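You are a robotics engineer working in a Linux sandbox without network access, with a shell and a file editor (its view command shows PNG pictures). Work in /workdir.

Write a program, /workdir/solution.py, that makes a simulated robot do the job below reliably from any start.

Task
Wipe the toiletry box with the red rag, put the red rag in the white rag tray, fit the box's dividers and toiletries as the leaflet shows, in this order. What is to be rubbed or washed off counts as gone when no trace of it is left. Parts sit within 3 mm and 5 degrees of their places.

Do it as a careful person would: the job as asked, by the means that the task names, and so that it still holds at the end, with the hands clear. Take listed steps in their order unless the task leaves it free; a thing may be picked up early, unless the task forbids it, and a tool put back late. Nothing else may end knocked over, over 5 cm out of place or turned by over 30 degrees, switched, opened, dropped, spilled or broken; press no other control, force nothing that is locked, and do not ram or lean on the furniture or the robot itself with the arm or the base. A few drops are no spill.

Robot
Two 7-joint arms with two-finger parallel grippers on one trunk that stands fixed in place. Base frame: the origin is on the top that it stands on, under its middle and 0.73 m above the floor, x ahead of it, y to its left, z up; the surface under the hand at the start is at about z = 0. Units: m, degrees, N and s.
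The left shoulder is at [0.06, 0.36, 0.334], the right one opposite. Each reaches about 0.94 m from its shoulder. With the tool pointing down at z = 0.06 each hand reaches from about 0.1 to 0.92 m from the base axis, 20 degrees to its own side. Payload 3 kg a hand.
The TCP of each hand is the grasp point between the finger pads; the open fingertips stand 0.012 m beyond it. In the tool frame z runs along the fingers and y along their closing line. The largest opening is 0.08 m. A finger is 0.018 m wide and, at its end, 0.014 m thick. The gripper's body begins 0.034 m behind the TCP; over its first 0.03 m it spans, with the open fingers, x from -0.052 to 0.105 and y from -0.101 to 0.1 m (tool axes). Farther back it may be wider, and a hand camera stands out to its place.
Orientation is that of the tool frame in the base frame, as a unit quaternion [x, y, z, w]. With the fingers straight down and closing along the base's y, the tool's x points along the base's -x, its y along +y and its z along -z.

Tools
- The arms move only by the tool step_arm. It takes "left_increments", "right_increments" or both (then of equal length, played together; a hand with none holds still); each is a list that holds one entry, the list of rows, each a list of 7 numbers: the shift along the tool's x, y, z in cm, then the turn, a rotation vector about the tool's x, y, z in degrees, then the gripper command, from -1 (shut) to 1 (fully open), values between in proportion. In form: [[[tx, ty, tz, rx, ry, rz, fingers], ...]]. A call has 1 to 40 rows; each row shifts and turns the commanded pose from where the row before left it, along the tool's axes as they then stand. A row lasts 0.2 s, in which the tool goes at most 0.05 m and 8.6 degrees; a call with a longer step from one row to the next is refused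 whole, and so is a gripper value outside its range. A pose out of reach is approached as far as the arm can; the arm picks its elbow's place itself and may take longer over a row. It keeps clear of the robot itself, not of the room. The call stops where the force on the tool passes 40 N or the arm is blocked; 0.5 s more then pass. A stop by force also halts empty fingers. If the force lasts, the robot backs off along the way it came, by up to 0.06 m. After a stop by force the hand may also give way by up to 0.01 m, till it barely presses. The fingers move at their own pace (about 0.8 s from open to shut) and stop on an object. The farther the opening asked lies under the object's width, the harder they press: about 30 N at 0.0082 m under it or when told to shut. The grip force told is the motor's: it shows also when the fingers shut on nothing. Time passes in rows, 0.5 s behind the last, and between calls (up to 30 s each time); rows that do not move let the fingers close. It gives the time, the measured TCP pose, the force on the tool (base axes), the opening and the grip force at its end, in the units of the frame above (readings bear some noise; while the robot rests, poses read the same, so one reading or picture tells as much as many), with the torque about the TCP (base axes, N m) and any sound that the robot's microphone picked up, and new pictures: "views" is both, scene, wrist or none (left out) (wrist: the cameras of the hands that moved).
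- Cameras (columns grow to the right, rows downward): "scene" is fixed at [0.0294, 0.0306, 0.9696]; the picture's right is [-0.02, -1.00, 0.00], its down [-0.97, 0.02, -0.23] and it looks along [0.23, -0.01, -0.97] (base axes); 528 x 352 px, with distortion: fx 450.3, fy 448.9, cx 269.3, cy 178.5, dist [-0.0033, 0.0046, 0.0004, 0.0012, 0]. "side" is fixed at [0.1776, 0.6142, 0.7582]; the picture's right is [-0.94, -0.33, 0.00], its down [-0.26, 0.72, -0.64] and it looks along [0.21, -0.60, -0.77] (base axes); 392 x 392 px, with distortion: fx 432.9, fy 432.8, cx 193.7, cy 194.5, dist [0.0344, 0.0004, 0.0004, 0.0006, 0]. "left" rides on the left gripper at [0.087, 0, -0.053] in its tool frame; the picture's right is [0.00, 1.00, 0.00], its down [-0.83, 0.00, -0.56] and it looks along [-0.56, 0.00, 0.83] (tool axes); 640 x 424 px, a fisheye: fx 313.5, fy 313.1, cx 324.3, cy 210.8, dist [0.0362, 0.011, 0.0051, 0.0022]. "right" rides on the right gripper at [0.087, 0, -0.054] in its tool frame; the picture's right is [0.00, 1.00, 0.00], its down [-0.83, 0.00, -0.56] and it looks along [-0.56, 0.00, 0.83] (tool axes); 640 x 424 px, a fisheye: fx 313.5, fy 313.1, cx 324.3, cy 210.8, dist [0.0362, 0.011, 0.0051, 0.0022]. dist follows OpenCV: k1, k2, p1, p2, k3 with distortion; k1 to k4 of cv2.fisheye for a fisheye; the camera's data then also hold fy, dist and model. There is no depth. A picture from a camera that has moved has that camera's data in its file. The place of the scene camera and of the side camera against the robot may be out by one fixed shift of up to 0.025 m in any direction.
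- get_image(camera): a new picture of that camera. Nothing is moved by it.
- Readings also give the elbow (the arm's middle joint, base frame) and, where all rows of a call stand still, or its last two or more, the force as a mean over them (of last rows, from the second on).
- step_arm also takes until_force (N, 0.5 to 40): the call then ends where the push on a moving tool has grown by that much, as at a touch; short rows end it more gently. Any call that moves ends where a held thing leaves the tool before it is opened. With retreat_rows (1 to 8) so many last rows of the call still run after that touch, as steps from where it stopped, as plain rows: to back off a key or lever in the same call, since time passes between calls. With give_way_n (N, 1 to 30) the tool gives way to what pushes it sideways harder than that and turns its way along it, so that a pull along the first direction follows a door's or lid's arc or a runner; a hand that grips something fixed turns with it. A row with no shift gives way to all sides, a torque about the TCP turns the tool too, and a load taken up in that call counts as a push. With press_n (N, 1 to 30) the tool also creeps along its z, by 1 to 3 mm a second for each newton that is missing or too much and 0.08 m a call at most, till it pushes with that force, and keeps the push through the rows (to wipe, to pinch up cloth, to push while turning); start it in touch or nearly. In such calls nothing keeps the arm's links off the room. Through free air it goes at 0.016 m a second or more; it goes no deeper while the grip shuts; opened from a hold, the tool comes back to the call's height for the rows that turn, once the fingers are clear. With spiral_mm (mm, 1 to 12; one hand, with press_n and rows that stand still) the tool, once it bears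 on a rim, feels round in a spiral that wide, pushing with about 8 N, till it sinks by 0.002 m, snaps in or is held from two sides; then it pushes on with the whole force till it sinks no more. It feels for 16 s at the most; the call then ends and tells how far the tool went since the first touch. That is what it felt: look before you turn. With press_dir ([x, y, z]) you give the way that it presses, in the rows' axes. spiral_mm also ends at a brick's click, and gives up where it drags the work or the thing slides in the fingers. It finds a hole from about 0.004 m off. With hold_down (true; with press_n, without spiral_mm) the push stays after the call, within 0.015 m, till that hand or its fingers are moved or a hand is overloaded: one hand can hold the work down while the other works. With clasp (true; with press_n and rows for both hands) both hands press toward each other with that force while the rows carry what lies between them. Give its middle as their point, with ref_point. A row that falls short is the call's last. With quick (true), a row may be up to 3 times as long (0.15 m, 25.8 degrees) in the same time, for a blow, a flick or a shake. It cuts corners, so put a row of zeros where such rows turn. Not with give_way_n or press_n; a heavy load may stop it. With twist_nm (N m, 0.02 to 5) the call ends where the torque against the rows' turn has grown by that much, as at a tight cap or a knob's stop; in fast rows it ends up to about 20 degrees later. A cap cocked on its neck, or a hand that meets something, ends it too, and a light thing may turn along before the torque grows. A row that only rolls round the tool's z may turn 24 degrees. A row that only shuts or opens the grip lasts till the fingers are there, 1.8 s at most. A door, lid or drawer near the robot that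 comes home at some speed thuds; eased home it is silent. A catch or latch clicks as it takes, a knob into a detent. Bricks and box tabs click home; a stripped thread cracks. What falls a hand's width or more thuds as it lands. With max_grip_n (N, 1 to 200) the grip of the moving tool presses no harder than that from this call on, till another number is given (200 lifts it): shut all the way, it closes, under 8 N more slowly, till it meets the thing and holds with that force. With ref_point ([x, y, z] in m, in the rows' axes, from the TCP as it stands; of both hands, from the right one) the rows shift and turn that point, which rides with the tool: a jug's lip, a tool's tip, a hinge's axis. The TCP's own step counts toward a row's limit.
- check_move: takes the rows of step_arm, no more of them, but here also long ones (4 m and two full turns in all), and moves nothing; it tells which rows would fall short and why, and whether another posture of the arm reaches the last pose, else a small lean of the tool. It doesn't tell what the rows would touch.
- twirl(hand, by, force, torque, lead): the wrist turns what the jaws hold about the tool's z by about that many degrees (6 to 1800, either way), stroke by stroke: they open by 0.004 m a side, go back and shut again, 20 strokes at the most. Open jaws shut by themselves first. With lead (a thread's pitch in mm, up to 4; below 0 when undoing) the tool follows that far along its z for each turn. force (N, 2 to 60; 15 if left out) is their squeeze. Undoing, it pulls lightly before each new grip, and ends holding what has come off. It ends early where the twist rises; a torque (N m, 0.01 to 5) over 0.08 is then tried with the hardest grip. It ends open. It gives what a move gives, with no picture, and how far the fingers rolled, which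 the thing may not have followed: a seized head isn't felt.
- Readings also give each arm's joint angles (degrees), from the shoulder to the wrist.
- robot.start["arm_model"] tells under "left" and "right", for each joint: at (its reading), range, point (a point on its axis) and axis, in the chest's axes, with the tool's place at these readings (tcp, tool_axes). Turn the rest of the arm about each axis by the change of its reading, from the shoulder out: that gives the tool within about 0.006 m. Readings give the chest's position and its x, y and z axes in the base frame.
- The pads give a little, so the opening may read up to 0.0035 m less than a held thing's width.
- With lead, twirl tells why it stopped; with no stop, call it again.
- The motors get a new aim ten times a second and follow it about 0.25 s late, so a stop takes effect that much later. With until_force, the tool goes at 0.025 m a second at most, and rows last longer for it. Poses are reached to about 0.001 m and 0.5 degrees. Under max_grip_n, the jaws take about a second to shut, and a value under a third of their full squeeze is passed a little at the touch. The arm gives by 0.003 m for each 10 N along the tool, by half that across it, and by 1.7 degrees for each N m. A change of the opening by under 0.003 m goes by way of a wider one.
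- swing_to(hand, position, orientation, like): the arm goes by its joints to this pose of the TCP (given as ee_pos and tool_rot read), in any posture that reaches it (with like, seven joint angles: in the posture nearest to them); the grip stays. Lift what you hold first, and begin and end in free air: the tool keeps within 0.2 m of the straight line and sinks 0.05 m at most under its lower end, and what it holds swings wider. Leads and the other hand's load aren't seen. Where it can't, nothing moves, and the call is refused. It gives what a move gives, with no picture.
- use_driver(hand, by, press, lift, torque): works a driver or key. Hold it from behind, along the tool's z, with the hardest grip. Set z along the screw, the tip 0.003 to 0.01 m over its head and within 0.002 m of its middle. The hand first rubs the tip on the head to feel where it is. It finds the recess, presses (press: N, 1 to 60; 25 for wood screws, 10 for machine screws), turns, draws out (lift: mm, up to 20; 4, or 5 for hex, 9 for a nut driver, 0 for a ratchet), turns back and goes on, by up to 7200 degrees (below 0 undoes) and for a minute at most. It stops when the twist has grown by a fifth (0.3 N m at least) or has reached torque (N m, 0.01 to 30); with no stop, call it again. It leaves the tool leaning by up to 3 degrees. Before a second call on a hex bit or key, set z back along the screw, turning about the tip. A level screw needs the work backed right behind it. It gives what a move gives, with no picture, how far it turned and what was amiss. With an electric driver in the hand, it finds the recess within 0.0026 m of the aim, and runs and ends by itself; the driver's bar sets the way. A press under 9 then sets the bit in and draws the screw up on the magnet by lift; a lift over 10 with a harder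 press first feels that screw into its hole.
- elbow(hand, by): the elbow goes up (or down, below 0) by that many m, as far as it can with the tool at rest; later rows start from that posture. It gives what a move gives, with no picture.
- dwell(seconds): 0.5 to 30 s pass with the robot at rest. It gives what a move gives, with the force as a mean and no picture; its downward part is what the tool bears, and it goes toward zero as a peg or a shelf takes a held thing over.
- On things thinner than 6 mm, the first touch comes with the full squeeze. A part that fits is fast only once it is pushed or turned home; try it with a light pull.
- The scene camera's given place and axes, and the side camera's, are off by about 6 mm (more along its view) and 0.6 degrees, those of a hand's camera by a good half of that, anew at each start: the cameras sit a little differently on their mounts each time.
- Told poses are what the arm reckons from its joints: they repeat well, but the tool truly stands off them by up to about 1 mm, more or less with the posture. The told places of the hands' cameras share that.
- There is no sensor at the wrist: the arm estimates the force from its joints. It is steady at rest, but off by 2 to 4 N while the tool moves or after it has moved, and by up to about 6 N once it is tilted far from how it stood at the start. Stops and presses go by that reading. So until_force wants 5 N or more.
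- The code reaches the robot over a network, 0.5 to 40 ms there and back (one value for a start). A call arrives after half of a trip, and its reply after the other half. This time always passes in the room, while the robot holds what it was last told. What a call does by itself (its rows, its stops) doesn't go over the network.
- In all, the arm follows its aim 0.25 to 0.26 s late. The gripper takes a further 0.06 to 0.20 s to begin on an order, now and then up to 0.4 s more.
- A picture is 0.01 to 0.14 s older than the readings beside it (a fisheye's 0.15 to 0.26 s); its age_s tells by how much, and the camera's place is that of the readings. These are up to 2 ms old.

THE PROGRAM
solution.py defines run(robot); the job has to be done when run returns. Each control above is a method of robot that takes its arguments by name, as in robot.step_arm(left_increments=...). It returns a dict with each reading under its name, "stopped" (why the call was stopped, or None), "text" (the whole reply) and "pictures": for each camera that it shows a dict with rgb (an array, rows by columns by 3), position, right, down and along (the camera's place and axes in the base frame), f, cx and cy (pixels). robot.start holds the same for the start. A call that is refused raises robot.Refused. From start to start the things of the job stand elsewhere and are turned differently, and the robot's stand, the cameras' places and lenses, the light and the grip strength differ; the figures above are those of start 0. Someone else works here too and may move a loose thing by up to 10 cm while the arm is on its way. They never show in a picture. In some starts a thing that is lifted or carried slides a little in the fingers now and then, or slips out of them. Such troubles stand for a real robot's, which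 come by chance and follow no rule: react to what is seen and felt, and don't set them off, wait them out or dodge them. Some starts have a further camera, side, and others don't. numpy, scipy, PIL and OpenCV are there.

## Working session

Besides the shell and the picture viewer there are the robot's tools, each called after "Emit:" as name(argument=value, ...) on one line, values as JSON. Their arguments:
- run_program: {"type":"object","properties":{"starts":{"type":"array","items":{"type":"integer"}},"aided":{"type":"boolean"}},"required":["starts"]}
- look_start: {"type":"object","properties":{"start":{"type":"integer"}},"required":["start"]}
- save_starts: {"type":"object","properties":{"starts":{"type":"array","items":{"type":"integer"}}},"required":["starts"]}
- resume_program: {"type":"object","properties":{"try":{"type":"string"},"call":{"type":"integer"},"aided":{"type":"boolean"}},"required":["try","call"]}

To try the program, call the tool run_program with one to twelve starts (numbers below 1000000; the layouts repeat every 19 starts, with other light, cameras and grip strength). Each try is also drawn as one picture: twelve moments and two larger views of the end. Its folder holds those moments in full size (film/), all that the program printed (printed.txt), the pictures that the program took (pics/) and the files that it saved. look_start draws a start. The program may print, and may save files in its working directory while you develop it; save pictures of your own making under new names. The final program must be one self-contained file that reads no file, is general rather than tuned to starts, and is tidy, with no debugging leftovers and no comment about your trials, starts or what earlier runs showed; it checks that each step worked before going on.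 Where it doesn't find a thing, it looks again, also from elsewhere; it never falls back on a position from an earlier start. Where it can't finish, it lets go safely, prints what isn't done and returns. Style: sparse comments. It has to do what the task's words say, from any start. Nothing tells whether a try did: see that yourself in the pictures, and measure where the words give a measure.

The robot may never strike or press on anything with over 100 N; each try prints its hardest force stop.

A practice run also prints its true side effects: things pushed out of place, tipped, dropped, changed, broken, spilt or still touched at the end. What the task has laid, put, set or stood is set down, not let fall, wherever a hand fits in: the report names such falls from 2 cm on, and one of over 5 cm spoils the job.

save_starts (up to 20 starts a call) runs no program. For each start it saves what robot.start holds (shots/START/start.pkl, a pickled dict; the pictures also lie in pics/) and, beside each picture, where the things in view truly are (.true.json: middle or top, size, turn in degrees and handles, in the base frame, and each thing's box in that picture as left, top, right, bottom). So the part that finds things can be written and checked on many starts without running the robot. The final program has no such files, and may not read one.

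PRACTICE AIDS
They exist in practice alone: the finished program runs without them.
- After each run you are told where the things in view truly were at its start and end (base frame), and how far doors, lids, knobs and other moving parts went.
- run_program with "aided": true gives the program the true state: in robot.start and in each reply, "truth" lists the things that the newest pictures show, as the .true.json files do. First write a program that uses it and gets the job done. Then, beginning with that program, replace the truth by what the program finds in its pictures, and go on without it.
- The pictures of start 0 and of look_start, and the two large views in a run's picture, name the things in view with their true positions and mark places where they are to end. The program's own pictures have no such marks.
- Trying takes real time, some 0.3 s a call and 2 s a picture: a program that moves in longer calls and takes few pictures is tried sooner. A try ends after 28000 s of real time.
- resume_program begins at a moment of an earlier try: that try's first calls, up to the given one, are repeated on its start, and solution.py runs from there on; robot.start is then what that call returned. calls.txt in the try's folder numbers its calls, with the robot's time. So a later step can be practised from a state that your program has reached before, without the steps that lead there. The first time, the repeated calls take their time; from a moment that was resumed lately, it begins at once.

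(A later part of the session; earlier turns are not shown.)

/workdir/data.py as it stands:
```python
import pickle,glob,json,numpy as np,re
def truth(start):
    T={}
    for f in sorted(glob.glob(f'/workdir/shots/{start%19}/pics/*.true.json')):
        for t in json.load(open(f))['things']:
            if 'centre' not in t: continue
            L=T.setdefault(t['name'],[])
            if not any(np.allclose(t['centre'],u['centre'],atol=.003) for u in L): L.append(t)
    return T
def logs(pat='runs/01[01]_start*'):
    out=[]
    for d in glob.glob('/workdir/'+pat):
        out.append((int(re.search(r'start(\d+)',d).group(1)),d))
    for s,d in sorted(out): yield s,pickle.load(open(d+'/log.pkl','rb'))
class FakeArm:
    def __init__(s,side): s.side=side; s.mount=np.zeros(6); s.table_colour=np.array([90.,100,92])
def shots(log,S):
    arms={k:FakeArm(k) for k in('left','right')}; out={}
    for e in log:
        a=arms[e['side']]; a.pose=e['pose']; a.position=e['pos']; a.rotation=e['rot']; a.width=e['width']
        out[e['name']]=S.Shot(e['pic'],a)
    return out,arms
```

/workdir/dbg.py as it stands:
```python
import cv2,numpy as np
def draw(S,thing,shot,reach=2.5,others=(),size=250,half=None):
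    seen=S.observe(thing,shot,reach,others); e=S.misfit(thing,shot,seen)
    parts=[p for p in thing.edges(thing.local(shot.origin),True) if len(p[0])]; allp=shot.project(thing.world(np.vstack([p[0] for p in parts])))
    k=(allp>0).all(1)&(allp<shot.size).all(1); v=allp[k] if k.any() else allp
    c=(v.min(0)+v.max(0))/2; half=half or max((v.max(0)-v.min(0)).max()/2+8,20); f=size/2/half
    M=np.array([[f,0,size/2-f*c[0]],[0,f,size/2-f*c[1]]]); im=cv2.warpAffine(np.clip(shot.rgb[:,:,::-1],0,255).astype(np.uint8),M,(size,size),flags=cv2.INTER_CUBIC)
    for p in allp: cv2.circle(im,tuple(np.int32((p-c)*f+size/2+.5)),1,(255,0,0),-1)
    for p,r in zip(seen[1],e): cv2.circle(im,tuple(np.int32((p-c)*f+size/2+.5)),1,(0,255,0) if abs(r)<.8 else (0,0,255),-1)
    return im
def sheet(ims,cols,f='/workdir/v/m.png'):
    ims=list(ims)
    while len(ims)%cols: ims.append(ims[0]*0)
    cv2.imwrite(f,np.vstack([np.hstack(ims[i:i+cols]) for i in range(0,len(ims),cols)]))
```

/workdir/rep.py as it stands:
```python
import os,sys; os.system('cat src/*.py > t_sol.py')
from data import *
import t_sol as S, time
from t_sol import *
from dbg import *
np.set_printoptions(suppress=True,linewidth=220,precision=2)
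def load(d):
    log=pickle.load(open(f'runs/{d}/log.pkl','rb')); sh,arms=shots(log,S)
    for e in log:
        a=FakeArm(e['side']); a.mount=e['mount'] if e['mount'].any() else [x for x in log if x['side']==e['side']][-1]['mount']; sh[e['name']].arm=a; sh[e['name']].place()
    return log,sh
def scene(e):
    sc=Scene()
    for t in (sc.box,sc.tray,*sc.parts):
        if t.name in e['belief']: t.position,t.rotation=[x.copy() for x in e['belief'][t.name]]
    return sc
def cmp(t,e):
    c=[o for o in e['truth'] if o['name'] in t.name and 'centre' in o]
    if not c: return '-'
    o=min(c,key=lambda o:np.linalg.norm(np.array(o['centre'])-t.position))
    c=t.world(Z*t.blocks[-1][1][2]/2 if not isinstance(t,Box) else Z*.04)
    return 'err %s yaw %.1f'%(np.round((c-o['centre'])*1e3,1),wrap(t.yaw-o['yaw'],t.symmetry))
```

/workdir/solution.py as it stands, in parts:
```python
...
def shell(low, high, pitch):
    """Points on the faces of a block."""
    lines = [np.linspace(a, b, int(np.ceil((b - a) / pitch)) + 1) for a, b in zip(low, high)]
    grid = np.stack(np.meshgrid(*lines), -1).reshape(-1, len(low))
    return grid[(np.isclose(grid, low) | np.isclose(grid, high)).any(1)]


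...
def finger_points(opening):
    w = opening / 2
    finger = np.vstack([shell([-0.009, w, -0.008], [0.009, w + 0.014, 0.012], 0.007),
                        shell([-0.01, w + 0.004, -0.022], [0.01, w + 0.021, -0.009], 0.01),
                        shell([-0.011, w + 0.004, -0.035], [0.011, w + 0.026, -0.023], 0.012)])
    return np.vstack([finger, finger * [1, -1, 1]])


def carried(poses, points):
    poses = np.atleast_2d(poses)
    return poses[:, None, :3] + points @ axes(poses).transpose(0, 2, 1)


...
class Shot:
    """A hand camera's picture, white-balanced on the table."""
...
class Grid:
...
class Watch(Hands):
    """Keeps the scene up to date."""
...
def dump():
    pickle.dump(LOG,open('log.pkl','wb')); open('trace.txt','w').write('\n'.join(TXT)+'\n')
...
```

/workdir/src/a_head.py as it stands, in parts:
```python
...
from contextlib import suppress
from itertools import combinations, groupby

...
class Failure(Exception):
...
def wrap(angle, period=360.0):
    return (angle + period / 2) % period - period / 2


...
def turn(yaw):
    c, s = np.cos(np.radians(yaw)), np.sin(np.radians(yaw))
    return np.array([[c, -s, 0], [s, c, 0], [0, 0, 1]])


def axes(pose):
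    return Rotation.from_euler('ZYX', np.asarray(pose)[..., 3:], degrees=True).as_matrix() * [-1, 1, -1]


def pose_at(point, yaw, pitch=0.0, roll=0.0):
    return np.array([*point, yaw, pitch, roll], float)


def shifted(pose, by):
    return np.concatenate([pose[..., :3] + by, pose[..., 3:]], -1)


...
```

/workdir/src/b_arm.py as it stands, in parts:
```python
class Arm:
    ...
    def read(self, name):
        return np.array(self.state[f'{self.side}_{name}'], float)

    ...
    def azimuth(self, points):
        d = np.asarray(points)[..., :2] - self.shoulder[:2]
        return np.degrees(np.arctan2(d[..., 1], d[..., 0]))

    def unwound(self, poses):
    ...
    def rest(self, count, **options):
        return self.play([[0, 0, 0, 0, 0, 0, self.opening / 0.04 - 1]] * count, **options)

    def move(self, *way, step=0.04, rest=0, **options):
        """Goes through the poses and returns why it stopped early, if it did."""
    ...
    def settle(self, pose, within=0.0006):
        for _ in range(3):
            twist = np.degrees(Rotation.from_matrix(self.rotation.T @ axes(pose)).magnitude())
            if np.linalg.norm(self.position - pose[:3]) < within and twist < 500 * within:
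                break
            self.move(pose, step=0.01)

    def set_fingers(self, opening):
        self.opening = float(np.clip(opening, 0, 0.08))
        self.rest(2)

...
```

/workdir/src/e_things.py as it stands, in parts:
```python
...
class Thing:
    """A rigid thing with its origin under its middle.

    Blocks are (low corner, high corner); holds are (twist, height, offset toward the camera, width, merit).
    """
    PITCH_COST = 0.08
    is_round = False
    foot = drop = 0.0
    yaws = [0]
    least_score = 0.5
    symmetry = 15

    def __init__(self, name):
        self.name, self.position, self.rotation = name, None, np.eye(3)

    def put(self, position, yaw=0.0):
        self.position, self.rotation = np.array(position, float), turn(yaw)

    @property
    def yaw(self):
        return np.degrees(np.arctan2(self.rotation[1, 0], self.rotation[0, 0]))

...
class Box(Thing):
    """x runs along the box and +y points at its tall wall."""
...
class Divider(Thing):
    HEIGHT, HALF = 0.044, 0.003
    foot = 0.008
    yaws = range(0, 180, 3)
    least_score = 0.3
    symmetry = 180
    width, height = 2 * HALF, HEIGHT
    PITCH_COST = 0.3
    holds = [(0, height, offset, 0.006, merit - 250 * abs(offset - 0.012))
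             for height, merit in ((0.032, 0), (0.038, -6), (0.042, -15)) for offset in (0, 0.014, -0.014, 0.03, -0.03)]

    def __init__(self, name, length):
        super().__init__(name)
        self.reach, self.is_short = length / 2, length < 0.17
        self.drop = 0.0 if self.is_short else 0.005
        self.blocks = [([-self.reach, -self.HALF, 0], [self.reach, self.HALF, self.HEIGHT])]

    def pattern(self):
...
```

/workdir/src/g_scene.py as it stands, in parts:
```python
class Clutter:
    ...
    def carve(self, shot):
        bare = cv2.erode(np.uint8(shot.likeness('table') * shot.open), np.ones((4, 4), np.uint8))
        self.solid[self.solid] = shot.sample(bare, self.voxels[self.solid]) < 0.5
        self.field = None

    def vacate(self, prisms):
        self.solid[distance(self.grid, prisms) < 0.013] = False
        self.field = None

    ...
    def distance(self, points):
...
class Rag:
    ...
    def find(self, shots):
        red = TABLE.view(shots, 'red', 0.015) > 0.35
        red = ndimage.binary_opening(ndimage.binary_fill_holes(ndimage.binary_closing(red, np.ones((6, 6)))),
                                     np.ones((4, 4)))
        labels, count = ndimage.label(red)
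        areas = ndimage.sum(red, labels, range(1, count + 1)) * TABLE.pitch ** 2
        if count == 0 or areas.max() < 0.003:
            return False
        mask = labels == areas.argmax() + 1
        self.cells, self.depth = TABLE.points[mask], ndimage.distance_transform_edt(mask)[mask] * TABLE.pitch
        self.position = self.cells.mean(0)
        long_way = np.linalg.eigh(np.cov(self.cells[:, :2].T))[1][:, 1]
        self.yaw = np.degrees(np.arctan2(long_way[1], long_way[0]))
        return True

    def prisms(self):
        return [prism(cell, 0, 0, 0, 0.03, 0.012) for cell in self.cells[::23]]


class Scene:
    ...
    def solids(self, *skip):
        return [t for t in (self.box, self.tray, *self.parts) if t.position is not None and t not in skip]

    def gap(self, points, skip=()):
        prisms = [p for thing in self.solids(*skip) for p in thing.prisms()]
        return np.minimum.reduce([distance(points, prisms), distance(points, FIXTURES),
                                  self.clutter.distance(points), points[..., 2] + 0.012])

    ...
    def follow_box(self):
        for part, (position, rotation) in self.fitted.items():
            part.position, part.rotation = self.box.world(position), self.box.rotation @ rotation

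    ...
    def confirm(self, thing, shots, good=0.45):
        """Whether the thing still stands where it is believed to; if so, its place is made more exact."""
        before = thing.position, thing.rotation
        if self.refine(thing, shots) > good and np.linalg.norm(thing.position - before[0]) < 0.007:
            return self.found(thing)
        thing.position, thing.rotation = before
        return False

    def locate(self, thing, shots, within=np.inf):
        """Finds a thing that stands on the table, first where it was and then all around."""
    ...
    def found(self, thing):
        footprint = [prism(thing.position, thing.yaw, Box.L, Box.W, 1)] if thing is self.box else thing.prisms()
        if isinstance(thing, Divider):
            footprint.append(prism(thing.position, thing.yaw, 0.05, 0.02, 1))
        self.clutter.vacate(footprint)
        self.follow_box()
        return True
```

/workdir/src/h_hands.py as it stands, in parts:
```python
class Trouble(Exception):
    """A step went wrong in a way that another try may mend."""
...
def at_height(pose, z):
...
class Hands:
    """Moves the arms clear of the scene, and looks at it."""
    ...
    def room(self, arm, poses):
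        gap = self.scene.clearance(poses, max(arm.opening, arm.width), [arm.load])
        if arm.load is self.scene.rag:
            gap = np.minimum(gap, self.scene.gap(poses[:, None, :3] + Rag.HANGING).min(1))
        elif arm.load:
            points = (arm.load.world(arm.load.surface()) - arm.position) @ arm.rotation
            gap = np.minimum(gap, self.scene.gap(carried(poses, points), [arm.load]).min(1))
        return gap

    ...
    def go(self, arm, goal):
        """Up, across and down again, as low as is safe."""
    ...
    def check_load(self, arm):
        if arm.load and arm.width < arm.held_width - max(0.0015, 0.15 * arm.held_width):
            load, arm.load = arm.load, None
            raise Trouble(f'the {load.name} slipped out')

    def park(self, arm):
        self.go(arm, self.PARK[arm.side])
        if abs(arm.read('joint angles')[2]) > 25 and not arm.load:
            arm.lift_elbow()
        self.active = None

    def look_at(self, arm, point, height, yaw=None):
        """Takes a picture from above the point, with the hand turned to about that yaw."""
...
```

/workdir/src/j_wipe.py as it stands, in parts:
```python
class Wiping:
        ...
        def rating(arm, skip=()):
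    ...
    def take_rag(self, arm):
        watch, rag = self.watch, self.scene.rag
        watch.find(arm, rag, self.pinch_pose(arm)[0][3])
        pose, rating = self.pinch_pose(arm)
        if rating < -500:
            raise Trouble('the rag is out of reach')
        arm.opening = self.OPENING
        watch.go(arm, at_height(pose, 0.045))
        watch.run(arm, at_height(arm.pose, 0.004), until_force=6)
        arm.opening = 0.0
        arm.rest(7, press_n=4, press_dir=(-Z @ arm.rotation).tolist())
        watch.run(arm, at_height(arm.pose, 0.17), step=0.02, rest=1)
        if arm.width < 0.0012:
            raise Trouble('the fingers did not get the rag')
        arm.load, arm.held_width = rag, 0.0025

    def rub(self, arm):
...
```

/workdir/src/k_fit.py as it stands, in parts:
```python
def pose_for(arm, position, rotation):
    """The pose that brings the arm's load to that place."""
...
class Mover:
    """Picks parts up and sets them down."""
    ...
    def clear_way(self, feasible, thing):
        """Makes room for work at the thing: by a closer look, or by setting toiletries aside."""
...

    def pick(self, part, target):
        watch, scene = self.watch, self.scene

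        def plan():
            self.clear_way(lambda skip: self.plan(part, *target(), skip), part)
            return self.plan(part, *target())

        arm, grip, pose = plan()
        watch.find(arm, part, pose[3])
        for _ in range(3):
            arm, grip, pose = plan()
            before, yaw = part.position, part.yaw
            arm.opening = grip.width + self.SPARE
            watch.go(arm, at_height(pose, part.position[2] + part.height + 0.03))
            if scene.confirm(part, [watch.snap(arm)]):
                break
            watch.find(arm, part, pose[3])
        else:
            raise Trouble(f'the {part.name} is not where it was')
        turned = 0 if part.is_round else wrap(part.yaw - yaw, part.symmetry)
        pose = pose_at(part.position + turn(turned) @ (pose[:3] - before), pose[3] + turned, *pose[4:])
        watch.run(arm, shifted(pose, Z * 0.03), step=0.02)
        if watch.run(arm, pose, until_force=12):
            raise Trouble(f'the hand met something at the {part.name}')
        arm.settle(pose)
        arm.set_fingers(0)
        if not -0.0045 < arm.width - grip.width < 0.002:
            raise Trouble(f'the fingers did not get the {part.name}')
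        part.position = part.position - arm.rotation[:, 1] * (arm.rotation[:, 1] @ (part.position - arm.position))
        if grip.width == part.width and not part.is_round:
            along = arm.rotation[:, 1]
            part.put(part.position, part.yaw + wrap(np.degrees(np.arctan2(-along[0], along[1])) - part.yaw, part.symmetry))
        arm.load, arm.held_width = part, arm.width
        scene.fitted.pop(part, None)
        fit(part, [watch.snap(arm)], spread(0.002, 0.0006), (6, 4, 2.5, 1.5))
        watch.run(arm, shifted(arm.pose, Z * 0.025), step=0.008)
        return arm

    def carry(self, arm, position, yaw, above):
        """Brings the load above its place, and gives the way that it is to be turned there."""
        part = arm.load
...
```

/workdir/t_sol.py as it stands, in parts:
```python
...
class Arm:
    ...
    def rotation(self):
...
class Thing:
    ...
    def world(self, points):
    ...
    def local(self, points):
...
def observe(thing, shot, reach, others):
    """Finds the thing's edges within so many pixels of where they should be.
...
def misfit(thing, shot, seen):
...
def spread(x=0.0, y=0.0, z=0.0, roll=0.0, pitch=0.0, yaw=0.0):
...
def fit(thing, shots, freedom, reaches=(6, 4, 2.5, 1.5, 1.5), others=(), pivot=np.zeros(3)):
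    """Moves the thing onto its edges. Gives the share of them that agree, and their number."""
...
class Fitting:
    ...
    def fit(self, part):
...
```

```bash
cd /workdir
cat > t1.py <<'E'
from rep import *
def change(part,shot):
    p0,r0=part.position,part.rotation
    eye=part.local(shot.origin); probe=np.array([np.clip(eye[0],-part.reach,part.reach),0,part.HEIGHT]); b=part.world(probe)
    share,n=fit(part,[shot],spread(0.001,0.0006,0.003,0,2,0.3),(6,4,2.5,1.5),pivot=part.local(shot.tcp))
    d=(part.world(probe)-b)@r0*1e3; a=Rotation.from_matrix(r0.T@part.rotation).as_rotvec(degrees=True)
    return share,n,d,a
for run in sys.argv[1:]:
    log,sh=load(run)
    for e in log:
        if not e['load'] or 'divider' not in e['load']: continue
        sc=scene(e); part=[p for p in sc.parts if p.name==e['load']][0]
        o=min([o for o in e['truth'] if o['name'] in part.name],key=lambda o:np.linalg.norm(np.array(o['centre'])-part.position))
        bt=np.degrees(np.arcsin(part.rotation[2,0]))
        share,n,d,a=change(part,sh[e['name']])
        print(run[4:],e['name'],part.name[:5],'tilt true %d belief %.1f'%(o['tilt'],abs(bt)),'share %.2f n %d'%(share,n),'dz %.1f dx %.1f pitch %.1f'%(d[2],d[0],a[1]))
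E
python3 t1.py 015_start5 015_start9 016_start5 016_start1 | awk 'NR%1==0' | cut -c6-
```

```text
5 9 first tilt true 0 belief 0.0 share 0.79 n 27 dz 1.0 dx -0.3 pitch 0.6
5 10 first tilt true 0 belief 0.0 share 0.82 n 27 dz -0.4 dx -1.7 pitch -0.5
5 11 first tilt true 0 belief 0.4 share 0.91 n 30 dz 0.5 dx -1.7 pitch 0.2
5 12 first tilt true 3 belief 0.3 share 0.97 n 30 dz 4.2 dx -1.2 pitch 3.9
5 13 first tilt true 9 belief 0.0 share 0.73 n 22 dz 7.3 dx -1.2 pitch 6.4
5 14 first tilt true 17 belief 0.3 share 0.45 n 13 dz 8.4 dx -1.6 pitch 7.3
5 15 first tilt true 21 belief 0.3 share 0.41 n 12 dz 8.9 dx -2.3 pitch 7.0
5 16 first tilt true 22 belief 0.1 share 0.44 n 14 dz 6.3 dx -1.8 pitch 4.5
5 17 first tilt true 21 belief 0.1 share 0.44 n 14 dz 5.7 dx -1.9 pitch 4.0
5 18 first tilt true 21 belief 0.4 share 0.46 n 13 dz 10.3 dx -2.3 pitch 7.2
5 19 first tilt true 22 belief 2.0 share 0.40 n 12 dz 9.1 dx -1.7 pitch 6.2
5 20 first tilt true 22 belief 2.0 share 0.41 n 12 dz 7.9 dx -1.6 pitch 5.2
5 24 secon tilt true 0 belief 0.0 share 0.76 n 26 dz 0.0 dx 0.5 pitch -0.4
5 25 secon tilt true 0 belief 0.1 share 0.97 n 32 dz 0.3 dx -2.1 pitch -0.1
5 26 secon tilt true 0 belief 0.3 share 0.97 n 33 dz 0.8 dx -1.7 pitch -0.1
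5 30 long  tilt true 1 belief 0.0 share 0.35 n 7 dz -1.4 dx 0.0 pitch 0.1
5 31 long  tilt true 0 belief 0.2 share 0.26 n 5 dz 1.6 dx -0.0 pitch -0.5
5 32 long  tilt true 1 belief 0.1 share 0.25 n 5 dz -0.0 dx 0.0 pitch 0.1
9 9 first tilt true 0 belief 0.0 share 0.69 n 11 dz -1.4 dx -0.4 pitch -0.1
9 10 first tilt true 0 belief 0.0 share 0.76 n 25 dz -1.2 dx -0.8 pitch 0.6
9 11 first tilt true 0 belief 0.1 share 0.73 n 24 dz 0.3 dx 0.1 pitch 0.9
9 12 first tilt true 0 belief 0.3 share 0.69 n 22 dz -0.7 dx -0.9 pitch 0.4
9 13 first tilt true 0 belief 0.1 share 0.55 n 18 dz -1.4 dx -0.9 pitch 0.6
9 14 first tilt true 0 belief 0.2 share 0.66 n 21 dz -1.3 dx -1.1 pitch 0.5
9 15 first tilt true 0 belief 0.2 share 0.72 n 23 dz -0.4 dx -0.9 pitch 0.3
9 16 first tilt true 0 belief 0.1 share 0.61 n 19 dz -1.0 dx -1.4 pitch 0.8
9 17 first tilt true 0 belief 0.0 share 0.71 n 22 dz -0.6 dx -1.0 pitch 0.6
9 18 first tilt true 0 belief 0.0 share 0.55 n 17 dz -0.5 dx -1.1 pitch 0.6
9 19 first tilt true 2 belief 2.1 share 0.77 n 24 dz -0.3 dx -0.9 pitch 0.2
9 20 first tilt true 2 belief 2.0 share 0.81 n 25 dz -0.1 dx -0.7 pitch 0.2
9 24 secon tilt true 0 belief 0.0 share 0.69 n 11 dz -0.6 dx 0.3 pitch 0.4
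9 25 secon tilt true 1 belief 0.2 share 0.64 n 9 dz 0.8 dx -0.2 pitch -0.3
9 26 secon tilt true 0 belief 0.3 share 0.65 n 20 dz 2.9 dx 0.7 pitch -1.3
9 30 long  tilt true 0 belief 0.0 share 0.96 n 25 dz -18.6 dx -0.1 pitch -5.1
9 31 long  tilt true 0 belief 0.1 share 0.72 n 13 dz -3.1 dx -0.1 pitch -0.6
9 32 long  tilt true 1 belief 0.1 share 0.67 n 12 dz -0.6 dx -0.0 pitch -0.2
9 33 long  tilt true 1 belief 0.3 share 0.67 n 12 dz -1.5 dx -0.0 pitch -0.2
9 34 long  tilt true 4 belief 0.2 share 0.55 n 11 dz -6.4 dx -0.1 pitch -1.4
9 35 long  tilt true 8 belief 0.2 share 0.73 n 16 dz -11.7 dx -0.2 pitch -3.3
9 36 long  tilt true 5 belief 0.1 share 0.65 n 13 dz -6.5 dx -0.1 pitch -1.7
9 37 long  tilt true 1 belief 0.0 share 0.61 n 11 dz 1.3 dx 0.1 pitch 0.7
9 38 long  tilt true 3 belief 0.2 share 0.61 n 11 dz 3.8 dx 0.2 pitch 1.7
9 39 long  tilt true 8 belief 0.7 share 0.56 n 9 dz 6.6 dx 0.4 pitch 2.9
9 40 long  tilt true 3 belief 2.0 share 0.67 n 12 dz 2.2 dx 0.1 pitch 1.0
9 41 long  tilt true 7 belief 1.3 share 0.81 n 13 dz 5.8 dx 0.4 pitch 2.9
5 9 first tilt true 0 belief 0.0 share 0.82 n 28 dz -1.6 dx 0.5 pitch -0.3
5 10 first tilt true 34 belief 0.1 share 0.35 n 11 dz 0.3 dx 0.2 pitch 0.7
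1 9 first tilt true 0 belief 0.0 share 1.00 n 17 dz 0.9 dx 0.1 pitch -0.0
1 10 first tilt true 0 belief 0.3 share 0.75 n 12 dz -4.5 dx -0.3 pitch 0.5
1 11 first tilt true 0 belief 0.0 share 0.47 n 7 dz 1.9 dx -0.2 pitch -0.8
1 12 first tilt true 3 belief 3.4 share 0.71 n 10 dz 0.1 dx -0.0 pitch -0.2
1 13 first tilt true 3 belief 3.3 share 0.71 n 10 dz 0.3 dx -0.0 pitch -0.1
1 14 first tilt true 1 belief 0.8 share 0.71 n 10 dz 0.4 dx -0.0 pitch -0.2
1 15 first tilt true 0 belief 0.1 share 0.71 n 10 dz -0.1 dx -0.0 pitch -0.1
1 16 first tilt true 0 belief 0.2 share 1.00 n 16 dz 0.1 dx 1.5 pitch 0.9
1 20 secon tilt true 0 belief 0.0 share 1.00 n 16 dz 1.2 dx 0.3 pitch -0.1
1 21 secon tilt true 0 belief 0.4 share 0.71 n 10 dz 1.2 dx -0.1 pitch -0.3
1 22 secon tilt true 0 belief 0.3 share 0.86 n 12 dz 0.3 dx 1.4 pitch 0.8
1 23 secon tilt true 3 belief 3.2 share 0.71 n 10 dz 0.9 dx -0.1 pitch -0.3
1 24 secon tilt true 3 belief 3.5 share 1.00 n 14 dz 0.5 dx 1.2 pitch 0.7
1 25 secon tilt true 1 belief 0.4 share 0.71 n 10 dz 1.3 dx -0.1 pitch -0.4
1 26 secon tilt true 0 belief 0.0 share 0.71 n 10 dz 1.1 dx -0.1 pitch -0.3
1 27 secon tilt true 1 belief 0.1 share 0.71 n 10 dz 0.9 dx -0.0 pitch -0.1
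1 31 long  tilt true 1 belief 0.0 share 1.00 n 26 dz 1.7 dx 0.2 pitch -0.2
1 32 long  tilt true 1 belief 0.1 share 1.00 n 26 dz 0.9 dx 0.1 pitch 0.2
1 33 long  tilt true 1 belief 0.1 share 1.00 n 26 dz 1.0 dx 0.3 pitch 0.2
1 34 long  tilt true 2 belief 2.0 share 1.00 n 26 dz 1.6 dx -0.0 pitch 0.1
1 35 long  tilt true 2 belief 1.7 share 1.00 n 26 dz 1.2 dx -0.2 pitch 0.2
1 36 long  tilt true 2 belief 2.1 share 1.00 n 26 dz 1.9 dx -0.2 pitch 0.0
1 37 long  tilt true 1 belief 0.5 share 0.96 n 25 dz 1.6 dx 0.1 pitch 0.2
1 38 long  tilt true 0 belief 0.2 share 1.00 n 26 dz 1.5 dx 0.6 pitch 0.0
1 39 long  tilt true 0 belief 0.2 share 1.00 n 26 dz 2.3 dx -0.2 pitch -0.2
```

```bash
cd /workdir && cat > t1.py <<'E'
from rep import *
ims=[]
for run,ks in (('015_start5',(10,30,31)),('015_start9',(25,30,31)),('016_start1',(10,11,32,))):
    log,sh=load(run)
    for k in ks:
        e=log[k]; sc=scene(e); part=[p for p in sc.parts if p.name==e['load']][0]; shot=sh[k]
        im=np.clip(shot.rgb[:,:,::-1]*1.3,0,255).astype(np.uint8).copy()
        seen=observe(part,shot,4,()); r=misfit(part,shot,seen)
        im=cv2.resize(im,None,fx=1.5,fy=1.5,interpolation=cv2.INTER_CUBIC)
        for p,x in zip(seen[1],r): cv2.circle(im,tuple(np.int32(p*1.5+.7)),1,(0,255,0) if abs(x)<.8 else (0,0,255),-1)
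        ims.append(im[:,480-75:480+80]); print(run,k,e['pose'][4].round(),part.local(e['pos']).round(3))
sheet(ims,9)
E
python3 t1.py
```

```text
015_start5 10 10.0 [-0.01 -0.    0.03]
015_start5 30 0.0 [0.01 0.   0.04]
015_start5 31 -0.0 [ 0.01 -0.    0.04]
015_start9 25 10.0 [0.01 0.   0.03]
015_start9 30 0.0 [-0.   -0.    0.04]
015_start9 31 -0.0 [-0.   -0.    0.04]
016_start1 10 10.0 [0.01 0.   0.03]
016_start1 11 10.0 [0.01 0.   0.03]
016_start1 32 10.0 [ 0.01 -0.    0.04]
```

View /workdir/v/m.png

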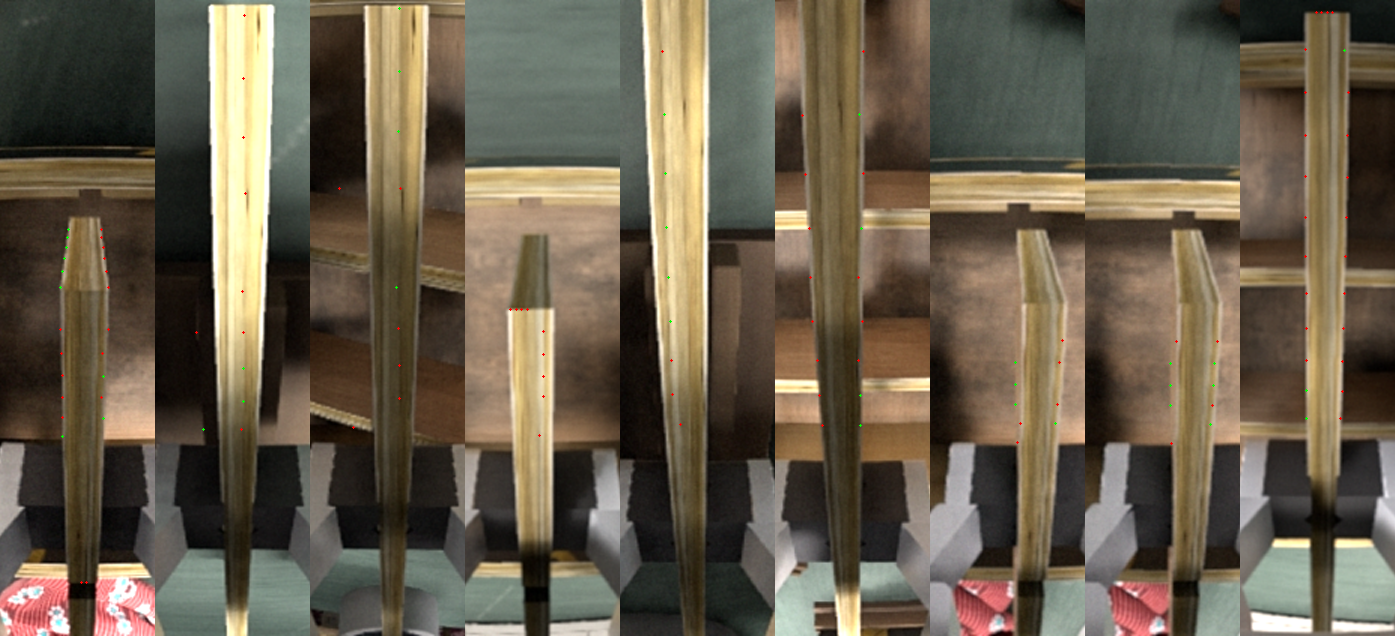

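```bash
cd /workdir && python3 - <<'E'
def sub(p,*pairs):
    s=open(p).read()
    for a,b in pairs:
        assert s.count(a)==1,(p,a,s.count(a))
        s=s.replace(a,b)
    open(p,'w').write(s)
sub('src/e_things.py',
("""    foot = drop = 0.0
""","""    foot = drop = 0.0
    # How far it may come to hang lower if it slides in the fingers.
    SAG = 0.035
"""),
("""    PITCH_COST = 0.3
    holds = [(0, height, offset, 0.006, merit - 250 * abs(offset - 0.012))
""","""    PITCH_COST, SAG = 0.3, 0.07
    holds = [(0, height, offset, 0.006, merit - 400 * abs(offset))
"""))
sub('src/h_hands.py',
("""            gap = np.minimum(gap, self.scene.gap(carried(poses, points), [arm.load]).min(1))
""","""            gap = np.minimum(gap, self.scene.gap(carried(poses, points) - Z * arm.load.SAG, [arm.load]).min(1))
"""),
("""        if arm.load and arm.width < arm.held_width - max(0.0015, 0.15 * arm.held_width):
""","""        if arm.load and arm.width < (0.001 if arm.load is self.scene.rag else 0.0025):
"""),
("""    def park(self, arm):
""","""    def lower(self, arm, pose, force=10):
        \"\"\"Goes down to the pose until something resists, and tells how far above it that was.\"\"\"
        for _ in range(3):
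            height = arm.position[2]
            if not self.run(arm, pose, until_force=force) or arm.position[2] > height - 0.003:
                break
            if arm.position[2] < pose[2] + 0.004:
                break
        return arm.position[2] - pose[2]

    def back_off(self):
        \"\"\"Takes the working hand straight up, with its load if it has one.\"\"\"
        arm = self.active
        if arm and arm.position[2] < 0.19:
            if not arm.load and arm.opening < arm.width - 0.001:
                arm.set_fingers(arm.width + 0.014)
            with suppress(Trouble):
                self.run(arm, at_height(arm.pose, 0.2), step=0.015)

    def park(self, arm):
"""))
sub('src/j_wipe.py',("        arm.load, arm.held_width = rag, 0.0025\n","        arm.load = rag\n"))
s=open('src/k_fit.py').read()
a=s.index("    def pick(self, part, target):"); 
s=s[:a]+'''    def pick(self, part, target):
        watch, scene = self.watch, self.scene

        def plan():
            self.clear_way(lambda skip: self.plan(part, *target(), skip), part)
            return self.plan(part, *target())

        arm, grip, pose = plan()
        watch.find(arm, part, pose[3])
        for _ in range(3):
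            arm, grip, pose = plan()
            before, yaw = part.position, part.yaw
            arm.opening = grip.width + self.SPARE
            watch.go(arm, at_height(pose, part.position[2] + part.height + 0.03))
            if scene.confirm(part, [watch.snap(arm)]):
                break
            watch.find(arm, part, pose[3])
        else:
            raise Trouble(f'the {part.name} is not where it was')
        turned = 0 if part.is_round else wrap(part.yaw - yaw, part.symmetry)
        self.grasp(arm, part, grip, pose_at(part.position + turn(turned) @ (pose[:3] - before), pose[3] + turned, *pose[4:]))
        return arm

    def grasp(self, arm, part, grip, pose):
        watch = self.watch
        watch.run(arm, shifted(pose, Z * 0.03), step=0.02)
        if watch.run(arm, pose, until_force=12):
            raise Trouble(f'the hand met something at the {part.name}')
        arm.settle(pose)
        arm.set_fingers(0)
        if not -0.0045 < arm.width - grip.width < 0.002:
            raise Trouble(f'the fingers did not get the {part.name}')
        across = arm.rotation[:, 1]
        part.position = part.position - across * (across @ (part.position - arm.position))
        if grip.width == part.width and not part.is_round:
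            part.put(part.position, part.yaw + wrap(heading(across) - 90 - part.yaw, part.symmetry))
        arm.load, self.first_look = part, watch.snap(arm)
        self.scene.fitted.pop(part, None)
        if not isinstance(part, Divider):
            fit(part, [self.first_look], spread(0.002, 0.0006), (6, 4, 2.5, 1.5))
        watch.run(arm, shifted(arm.pose, Z * 0.025), step=0.008)

    def has_slid(self, arm, shot):
        return False

    def carry(self, arm, position, yaw, above):
        """Brings the load above its place, and gives the way that it is to be turned there."""
        part = arm.load
        rotations = [turn(yaw + k) for k in range(0, 360, part.symmetry)]
        poses = np.array([pose_for(arm, position + Z * part.drop, rotation) for rotation in rotations])
        ratings = self.watch.rating(arm, poses, arm.width + 0.014, [part], least=-0.002)
        ratings -= 0.02 * abs(poses[:, 3] - arm.angles[0])
        for k in np.argsort(-ratings)[:4]:
            if ratings[k] > -500:
                try:
                    self.watch.go(arm, shifted(poses[k], Z * above))
                    return position, rotations[k]
                except Trouble:
                    if not arm.load:
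                        raise
        raise Trouble(f'no way to carry the {part.name}')

    def set_down(self, arm, place):
        watch, part = self.watch, arm.load
        pose = pose_for(arm, *place)
        if watch.lower(arm, shifted(pose, Z * 0.005), 8) > 0.03:
            raise Trouble(f'the {part.name} met something on its way down')
        if arm.position[2] < pose[2] + 0.0065:
            arm.settle(shifted(pose, Z * 0.004), 0.0005)
            watch.run(arm, shifted(pose, -Z * 0.003), step=0.002, until_force=6)
        part.put(*place[:1], heading(place[1][:, 0]))
        self.let_go(arm)

    def let_go(self, arm):
        part, arm.load = arm.load, None
        arm.set_fingers(arm.width + 0.014)
        self.watch.run(arm, at_height(arm.pose, part.position[2] + part.height + 0.03), step=0.02)

    def room_for_divider(self, arm):
        """Places on the table where the held divider can stand and be taken up again, the best first."""
        scene, part = self.scene, arm.load
        spots = Grid([0.12, -0.45], [0.55, 0.45], 0.02).points.reshape(-1, 3)
        outline = shell([-part.reach - 0.02, 0, 0.015], [part.reach + 0.02, 0, 0.015], 0.02)
        places = []
        for yaw in range(0, 360, 15):
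            points = spots[:, None] + outline @ turn(yaw).T
            room = np.minimum(scene.gap(points, [part]), distance(points, scene.rag.prisms())).min(1)
            places += [(spot, yaw, gap) for spot, gap in zip(spots, room) if gap > 0.018]
        poses = np.array([pose_for(arm, spot, turn(yaw)) for spot, yaw, _ in places]).reshape(-1, 6)
        ratings = self.watch.rating(arm, shifted(poses, -Z * 0.008), 0.03, [part], least=0.008)
        ratings += [300 * gap - 20 * np.linalg.norm(spot - scene.box.position) for spot, _, gap in places]
        return [(places[k][0], places[k][1], poses[k]) for k in np.argsort(-ratings)[:5] if ratings[k] > -500]

    def stand_on_table(self, arm):
        """Levels a divider that has slid in the fingers on the table, and leaves it there for a new grip."""
        watch, part = self.watch, arm.load
        for spot, yaw, pose in self.room_for_divider(arm):
            with suppress(Trouble):
                watch.go(arm, shifted(pose, Z * 0.1))
                break
        else:
            raise Trouble(f'no room to put the {part.name} down')
        arm.move(at_height(pose, 0.026), until_force=16, max_grip_n=6)
        part.foot = 0.0
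        part.put(spot, yaw)
        arm.rest(1, max_grip_n=200)
        self.let_go(arm)


class Fitting:
    # From the leaflet: each part's place and turn in the box's frame.
    SLOTS = [([Box.SLOT_X, 0, Box.FLOOR], 90), ([-Box.SLOT_X, 0, Box.FLOOR], 90), ([0, 0, Box.FLOOR], 0)]
    CELLS = [([0, -0.033, Box.FLOOR], 0), ([0.0702, 0.033, Box.FLOOR], 0), ([-0.0702, 0.033, Box.FLOOR], 0)]

    def __init__(self, watch, mover):
        self.watch, self.mover, self.scene = watch, mover, watch.scene
        self.places = dict(zip(self.scene.parts, self.SLOTS + self.CELLS))

    def target(self, part):
        position, yaw = self.places[part]
        return self.scene.box.world(position), self.scene.box.yaw + yaw

    def place(self, part):
        """The part's place, turned the way nearest to how the part stands."""
        box, (position, yaw) = self.scene.box, self.places[part]
        now = part.yaw - box.yaw
        return box.world(position), box.rotation @ turn(now + wrap(yaw - now, part.symmetry))

    def sight(self, arm):
        """Measures the box from close by, and checks that a held divider has kept its seat."""
        scene, shot = self.scene, self.watch.snap(arm)
        if isinstance(arm.load, Divider) and self.mover.has_slid(arm, shot):
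            name = arm.load.name
            self.watch.back_off()
            self.mover.stand_on_table(arm)
            raise Trouble(f'the {name} slid in the fingers')
        return scene.confirm(scene.box, [shot], 0.5)

    def bring(self, arm, above):
        """Takes the load to just above its place."""
        watch, part, box = self.watch, arm.load, self.scene.box
        for _ in range(3):
            self.mover.carry(arm, *self.target(part), 0.15)
            if self.sight(arm):
                aside = -0.003 * box.rotation[:, 1] * isinstance(part, Divider)
                if watch.lower(arm, shifted(pose_for(arm, *self.place(part)), Z * above + aside)) > 0.004:
                    raise Trouble(f'the {part.name} met something on its way down')
                if self.sight(arm):
                    return
            watch.find(arm, box)
        raise Trouble('the box is not where it was')

    def feel_in(self, arm, sweep):
        """Sweeps the lower end of the tilted divider into its slot, and then the other end.

        The sweeps go by position: a steady push on one end would turn the divider in the fingers.
        """
        watch, part = self.watch, arm.load
        position, rotation = self.place(part)
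        # At the tall wall there is no room for a lower end, which leans outward.
        upper_end = self.scene.box.rotation[:, 1] if part.is_short else arm.position - part.position
        sign = -np.sign(rotation[:, 0] @ upper_end) or 1

        def pose(*millimetres):
            along, first_up, second_up, first_aside, second_aside = np.array([*millimetres, 0, 0][:5]) / 1000
            slope = sign * np.array([first_aside - second_aside, second_up - first_up]) / (2 * part.reach)
            shift = [sign * along, (first_aside + second_aside) / 2, Box.RIM - Box.FLOOR + (first_up + second_up) / 2]
            return pose_for(arm, position + rotation @ shift, rotation @ Rotation.from_euler('zy', slope).as_matrix())

        def search(start, end, shares):
            wave = sweep * np.sin(np.arange(1, 37) * np.pi / 6) * np.minimum(1, np.arange(35, -1, -1) / 8)
            watch.run(arm, *[pose(*p, *np.multiply(shares, w)) for p, w in zip(np.linspace(start, end, 36), wave)])

        watch.run(arm, pose(2 * part.is_short, 6, 14), step=0.01)
        watch.run(arm, pose(-1.5, 3, 11), step=0.002)
        search([-1.5, 2, 10], [-1.5, -4.5, 4], [1, 0])
        along = -1 if part.is_short else 1.2
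        if not part.is_short:
            search([-1.5, -4.5, 4], [along, -5.5, 3], [0.7, 0])
        search([along, -5.5, 2], [1.5 * along, -7, -5], [0, 1])
        watch.run(arm, pose(along, -11, -11), step=0.002)
        return pose(along, *[1000 * (part.drop - part.height)] * 2)

    def slide_down(self, arm, goal):
        """Slides the divider down its slots, and rocks it where it sticks."""
        for _ in range(3):
            left = self.watch.lower(arm, goal, 12)
            if left < 0.002:
                return True
            if self.mover.has_slid(arm, self.watch.snap(arm)):
                break
            k = np.arange(1, 25)[:, None]
            rocking = np.sin(k * [0.55, 1.15, 0, 0, 0.8, 0]) * [0.0012, 0.0012, 0, 0, 1.2, 0] * np.minimum(1, (24 - k) / 4)
            self.watch.run(arm, *at_height(goal + rocking, arm.position[2]), press_n=7,
                           press_dir=(-Z @ arm.rotation).tolist())
        return False

    def push_home(self, arm, part):
        """Presses on the divider with the shut fingers, and tells whether it is level with the rim."""
        below_tcp = -(finger_points(0) @ arm.rotation.T)[:, 2].min()
        flush = pose_at(self.target(part)[0] + Z * (part.height + below_tcp), *arm.angles)
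        arm.set_fingers(0)
        self.watch.run(arm, shifted(flush, Z * 0.009), step=0.01)
        self.watch.run(arm, shifted(flush, -Z * 0.005), step=0.002, until_force=10)
        proud = arm.position[2] - flush[2]
        self.watch.run(arm, shifted(flush, Z * 0.03), step=0.02)
        return proud < 0.002

    def insert(self, arm):
        part = arm.load
        for sweep in (2.5, 3.5, 4.5):
            self.bring(arm, 0.085)
            goal = self.feel_in(arm, sweep)
            self.sight(arm)
            if self.slide_down(arm, goal):
                part.put(*self.target(part))
                self.mover.let_go(arm)
                self.note_fitted(part)
                if not self.push_home(arm, part):
                    raise Trouble(f'the {part.name} is not home')
                return
            self.watch.back_off()
        raise Trouble(f'the {part.name} does not go into its slots')

    def note_fitted(self, part):
        box = self.scene.box
        self.scene.fitted[part] = box.local(part.position), box.rotation.T @ part.rotation

    def error(self, part):
        """How far a part is off its place, as a share of what is allowed."""
        position, rotation = self.place(part)
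        turned = 0 if part.is_round else abs(wrap(part.yaw - heading(rotation[:, 0])))
        return max(np.linalg.norm((part.position - position)[:2]) / 0.003, turned / 5)

    def stand(self, arm):
        watch, part = self.watch, arm.load
        self.bring(arm, 0.085)
        self.mover.set_down(arm, self.place(part))
        self.note_fitted(part)
        shots = [watch.look_at(arm, part.position, 0.3)]
        self.scene.locate(self.scene.box, shots, 0.15)
        if not self.scene.confirm(part, shots):
            raise Trouble(f'the {part.name} does not stand in its cell')
        self.note_fitted(part)

    def fit(self, part):
        arm = next((arm for arm in self.watch.arms if arm.load), None) or self.mover.pick(part, lambda: self.target(part))
        self.insert(arm) if isinstance(part, Divider) else self.stand(arm)
'''
open('src/k_fit.py','w').write(s)
sub('src/a_head.py',("def axes(pose):","""def heading(v):
    return np.degrees(np.arctan2(v[..., 1], v[..., 0]))


def axes(pose):"""))
sub('src/b_arm.py',("""        d = np.asarray(points)[..., :2] - self.shoulder[:2]
        return np.degrees(np.arctan2(d[..., 1], d[..., 0]))
""","""        return heading(np.asarray(points)[..., :2] - self.shoulder[:2])
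"""))
sub('src/e_things.py',("np.degrees(np.arctan2(self.rotation[1, 0], self.rotation[0, 0]))","heading(self.rotation[:, 0])"))
sub('src/g_scene.py',("""        long_way = np.linalg.eigh(np.cov(self.cells[:, :2].T))[1][:, 1]
        self.yaw = np.degrees(np.arctan2(long_way[1], long_way[0]))
""",""),
("""        self.clutter.vacate(footprint)
        self.follow_box()
""","""        self.clutter.vacate(footprint)
        if thing is self.box:
            self.follow_box()
"""))
open('src/l_run.py','w').write('''

class Job:
    def __init__(self, robot):
        self.watch = Watch(robot)
        self.scene, self.mover = self.watch.scene, Mover(self.watch)
        self.wiping, self.fitting = Wiping(self.watch, self.mover), Fitting(self.watch, self.mover)
        self.steps = [('look the table over', self.watch.get_ready), ('wipe the box', self.wiping.wipe),
                      ('put the rag in its tray', self.wiping.stow),
                      *((f'fit the {part.name}', partial(self.fitting.fit, part)) for part in self.scene.parts)]

    def attempt(self, step):
        for _ in range(6):
            try:
                return step()
            except Trouble as trouble:
                print(f'Trying again: {trouble}')
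                self.watch.back_off()
        raise Failure('too many tries')

    def do(self):
        while self.steps:
            self.attempt(self.steps[0][1])
            del self.steps[0]

    def withdraw(self):
        self.watch.back_off()
        if self.watch.active:
            self.watch.park(self.watch.active)


def run(robot):
    job = Job(robot)
    try:
        job.do()
    except (Failure, robot.Refused) as reason:
        print(f'Stopped: {reason}. Not done:', '; '.join(name for name, _ in job.steps))
    job.withdraw()
''')
sub('src/a_head.py',("from itertools","from functools import partial\nfrom itertools"))
E
cat > exp_dbg.py <<'E'

import pickle, time, traceback, builtins
np.set_printoptions(suppress=True,linewidth=200,precision=2)
LOG=[]; TXT=[]
def say(*a):
    TXT.append(' '.join(str(x) for x in a))
def print(*a):
    say('PRINT',*a); builtins.print(*a)
def snap(self,arm):
    import sys
    r=self.robot.get_image(camera=arm.side); pic=r['pictures'][arm.side]
    f=sys._getframe(1); tag=f.f_code.co_name+'<'+f.f_back.f_code.co_name
    sc=self.scene
    LOG.append(dict(name=len(LOG),tag=tag,side=arm.side,pic=pic,truth=r.get('truth'),pose=arm.pose,pos=arm.position,rot=arm.rotation,width=arm.width,mount=arm.mount.copy(),clock=arm.state['clock'],
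        load=arm.load.name if arm.load else None,belief={t.name:(t.position.copy(),t.rotation.copy()) for t in sc.solids()}))
    say('t%.0f'%arm.state['clock'],'snap',len(LOG)-1,tag,arm.side,np.round(arm.pose[:3]*1e3,1),np.round(arm.pose[3:],1),'w%.1f'%(arm.width*1e3),
        'HELD '+arm.load.name+' '+cmp(arm.load) if isinstance(arm.load,Thing) else '')
    shot=Shot(pic,arm); self.scene.clutter.carve(shot); return shot
Hands.snap=snap
_play=Arm.play
def play(self,rows,**o):
    s=_play(self,rows,**o)
    snd=[l[:120] for l in self.state['text'].split('\n') if 'sound' in l or 'heard' in l or 'microph' in l]
    if s or o or snd: say('t%.0f'%self.state['clock'],'  play',self.side,len(rows),{k:v for k,v in o.items() if k!='press_dir'},np.round(self.position*1e3,1),'F',self.read('force'),'w%.1f'%(self.width*1e3),(s or '')[:90],*snd)
    return s
Arm.play=play
def tr(name,near=None):
    c=[t for t in LOG[-1]['truth'] or [] if t['name'] in name and 'centre' in t]
    if near is not None: c.sort(key=lambda t:np.linalg.norm(np.array(t['centre'])-near))
    return c[0] if c else None
def cen(t): return t.world(Z*t.blocks[-1][1][2]/2 if not isinstance(t,Box) else Z*.04)
def cmp(t):
    o=tr(t.name,t.position)
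    if o is None: return '-'
    return 'err %s yaw %.1f tilt %s/%.0f'%(np.round((cen(t)-o['centre'])*1e3,1),wrap(t.yaw-o['yaw'],t.symmetry if not t.is_round else 1e-9),o.get('tilt'),np.degrees(np.arccos(min(1,t.rotation[2,2]))))
def logged(cls,name,after=None):
    f=getattr(cls,name)
    def g(self,*a,**k):
        r=f(self,*a,**k); say('    ',name,*[getattr(x,'name','') for x in a],'->',r if isinstance(r,(bool,float,np.bool_,np.floating)) else '',after(self,*a) if after else ''); return r
    setattr(cls,name,g)
logged(Scene,'confirm',lambda s,t,*a:cmp(t)); logged(Scene,'locate',lambda s,t,*a:cmp(t) if isinstance(t,Thing) and t.position is not None and t is not s.tray else '')
logged(Fitting,'push_home'); logged(Fitting,'slide_down'); logged(Mover,'stand_on_table'); logged(Mover,'set_aside'); logged(Watch,'look_around')
def off_place(self,arm):
    p=[t for t in self.scene.toiletries if t in self.scene.fitted][-1]; o=tr(p.name); b=tr('toiletry box'); pos=self.scene.box.local(p.position)-self.places[p][0]
    return '%s seen off %s'%(p.name,(pos*1e3).round(1))+(' true off %s'%(((np.array(o['centre'])-b['centre'])@turn(b['yaw'])-self.places[p][0])[:2]*1e3).round(1) if o and b else '')
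logged(Fitting,'stand',off_place)
_fit=Fitting.fit
def fit_(self,part):
    say('=====',part.name); return _fit(self,part)
Fitting.fit=fit_
_run=run
def run(robot):
    try: _run(robot)
    except Exception as e:
        say(traceback.format_exc()); builtins.print(repr(e))
    pickle.dump(LOG,open('log.pkl','wb')); open('trace.txt','w').write('\n'.join(TXT)+'\n')
E
cat > exp_a.py <<'E'
def has_slid(self,arm,shot):
    t=arm.load; o=tr(t.name,t.position)
    return o is not None and (np.linalg.norm(cen(t)-o['centre'])>.0045 or abs(o['tilt']-np.degrees(np.arccos(min(1,t.rotation[2,2]))))>2.6)
Mover.has_slid=has_slid
E
cat src/*.py exp_dbg.py exp_a.py > solution.py && python3 -c "import solution"
```

```text
(no output)
```

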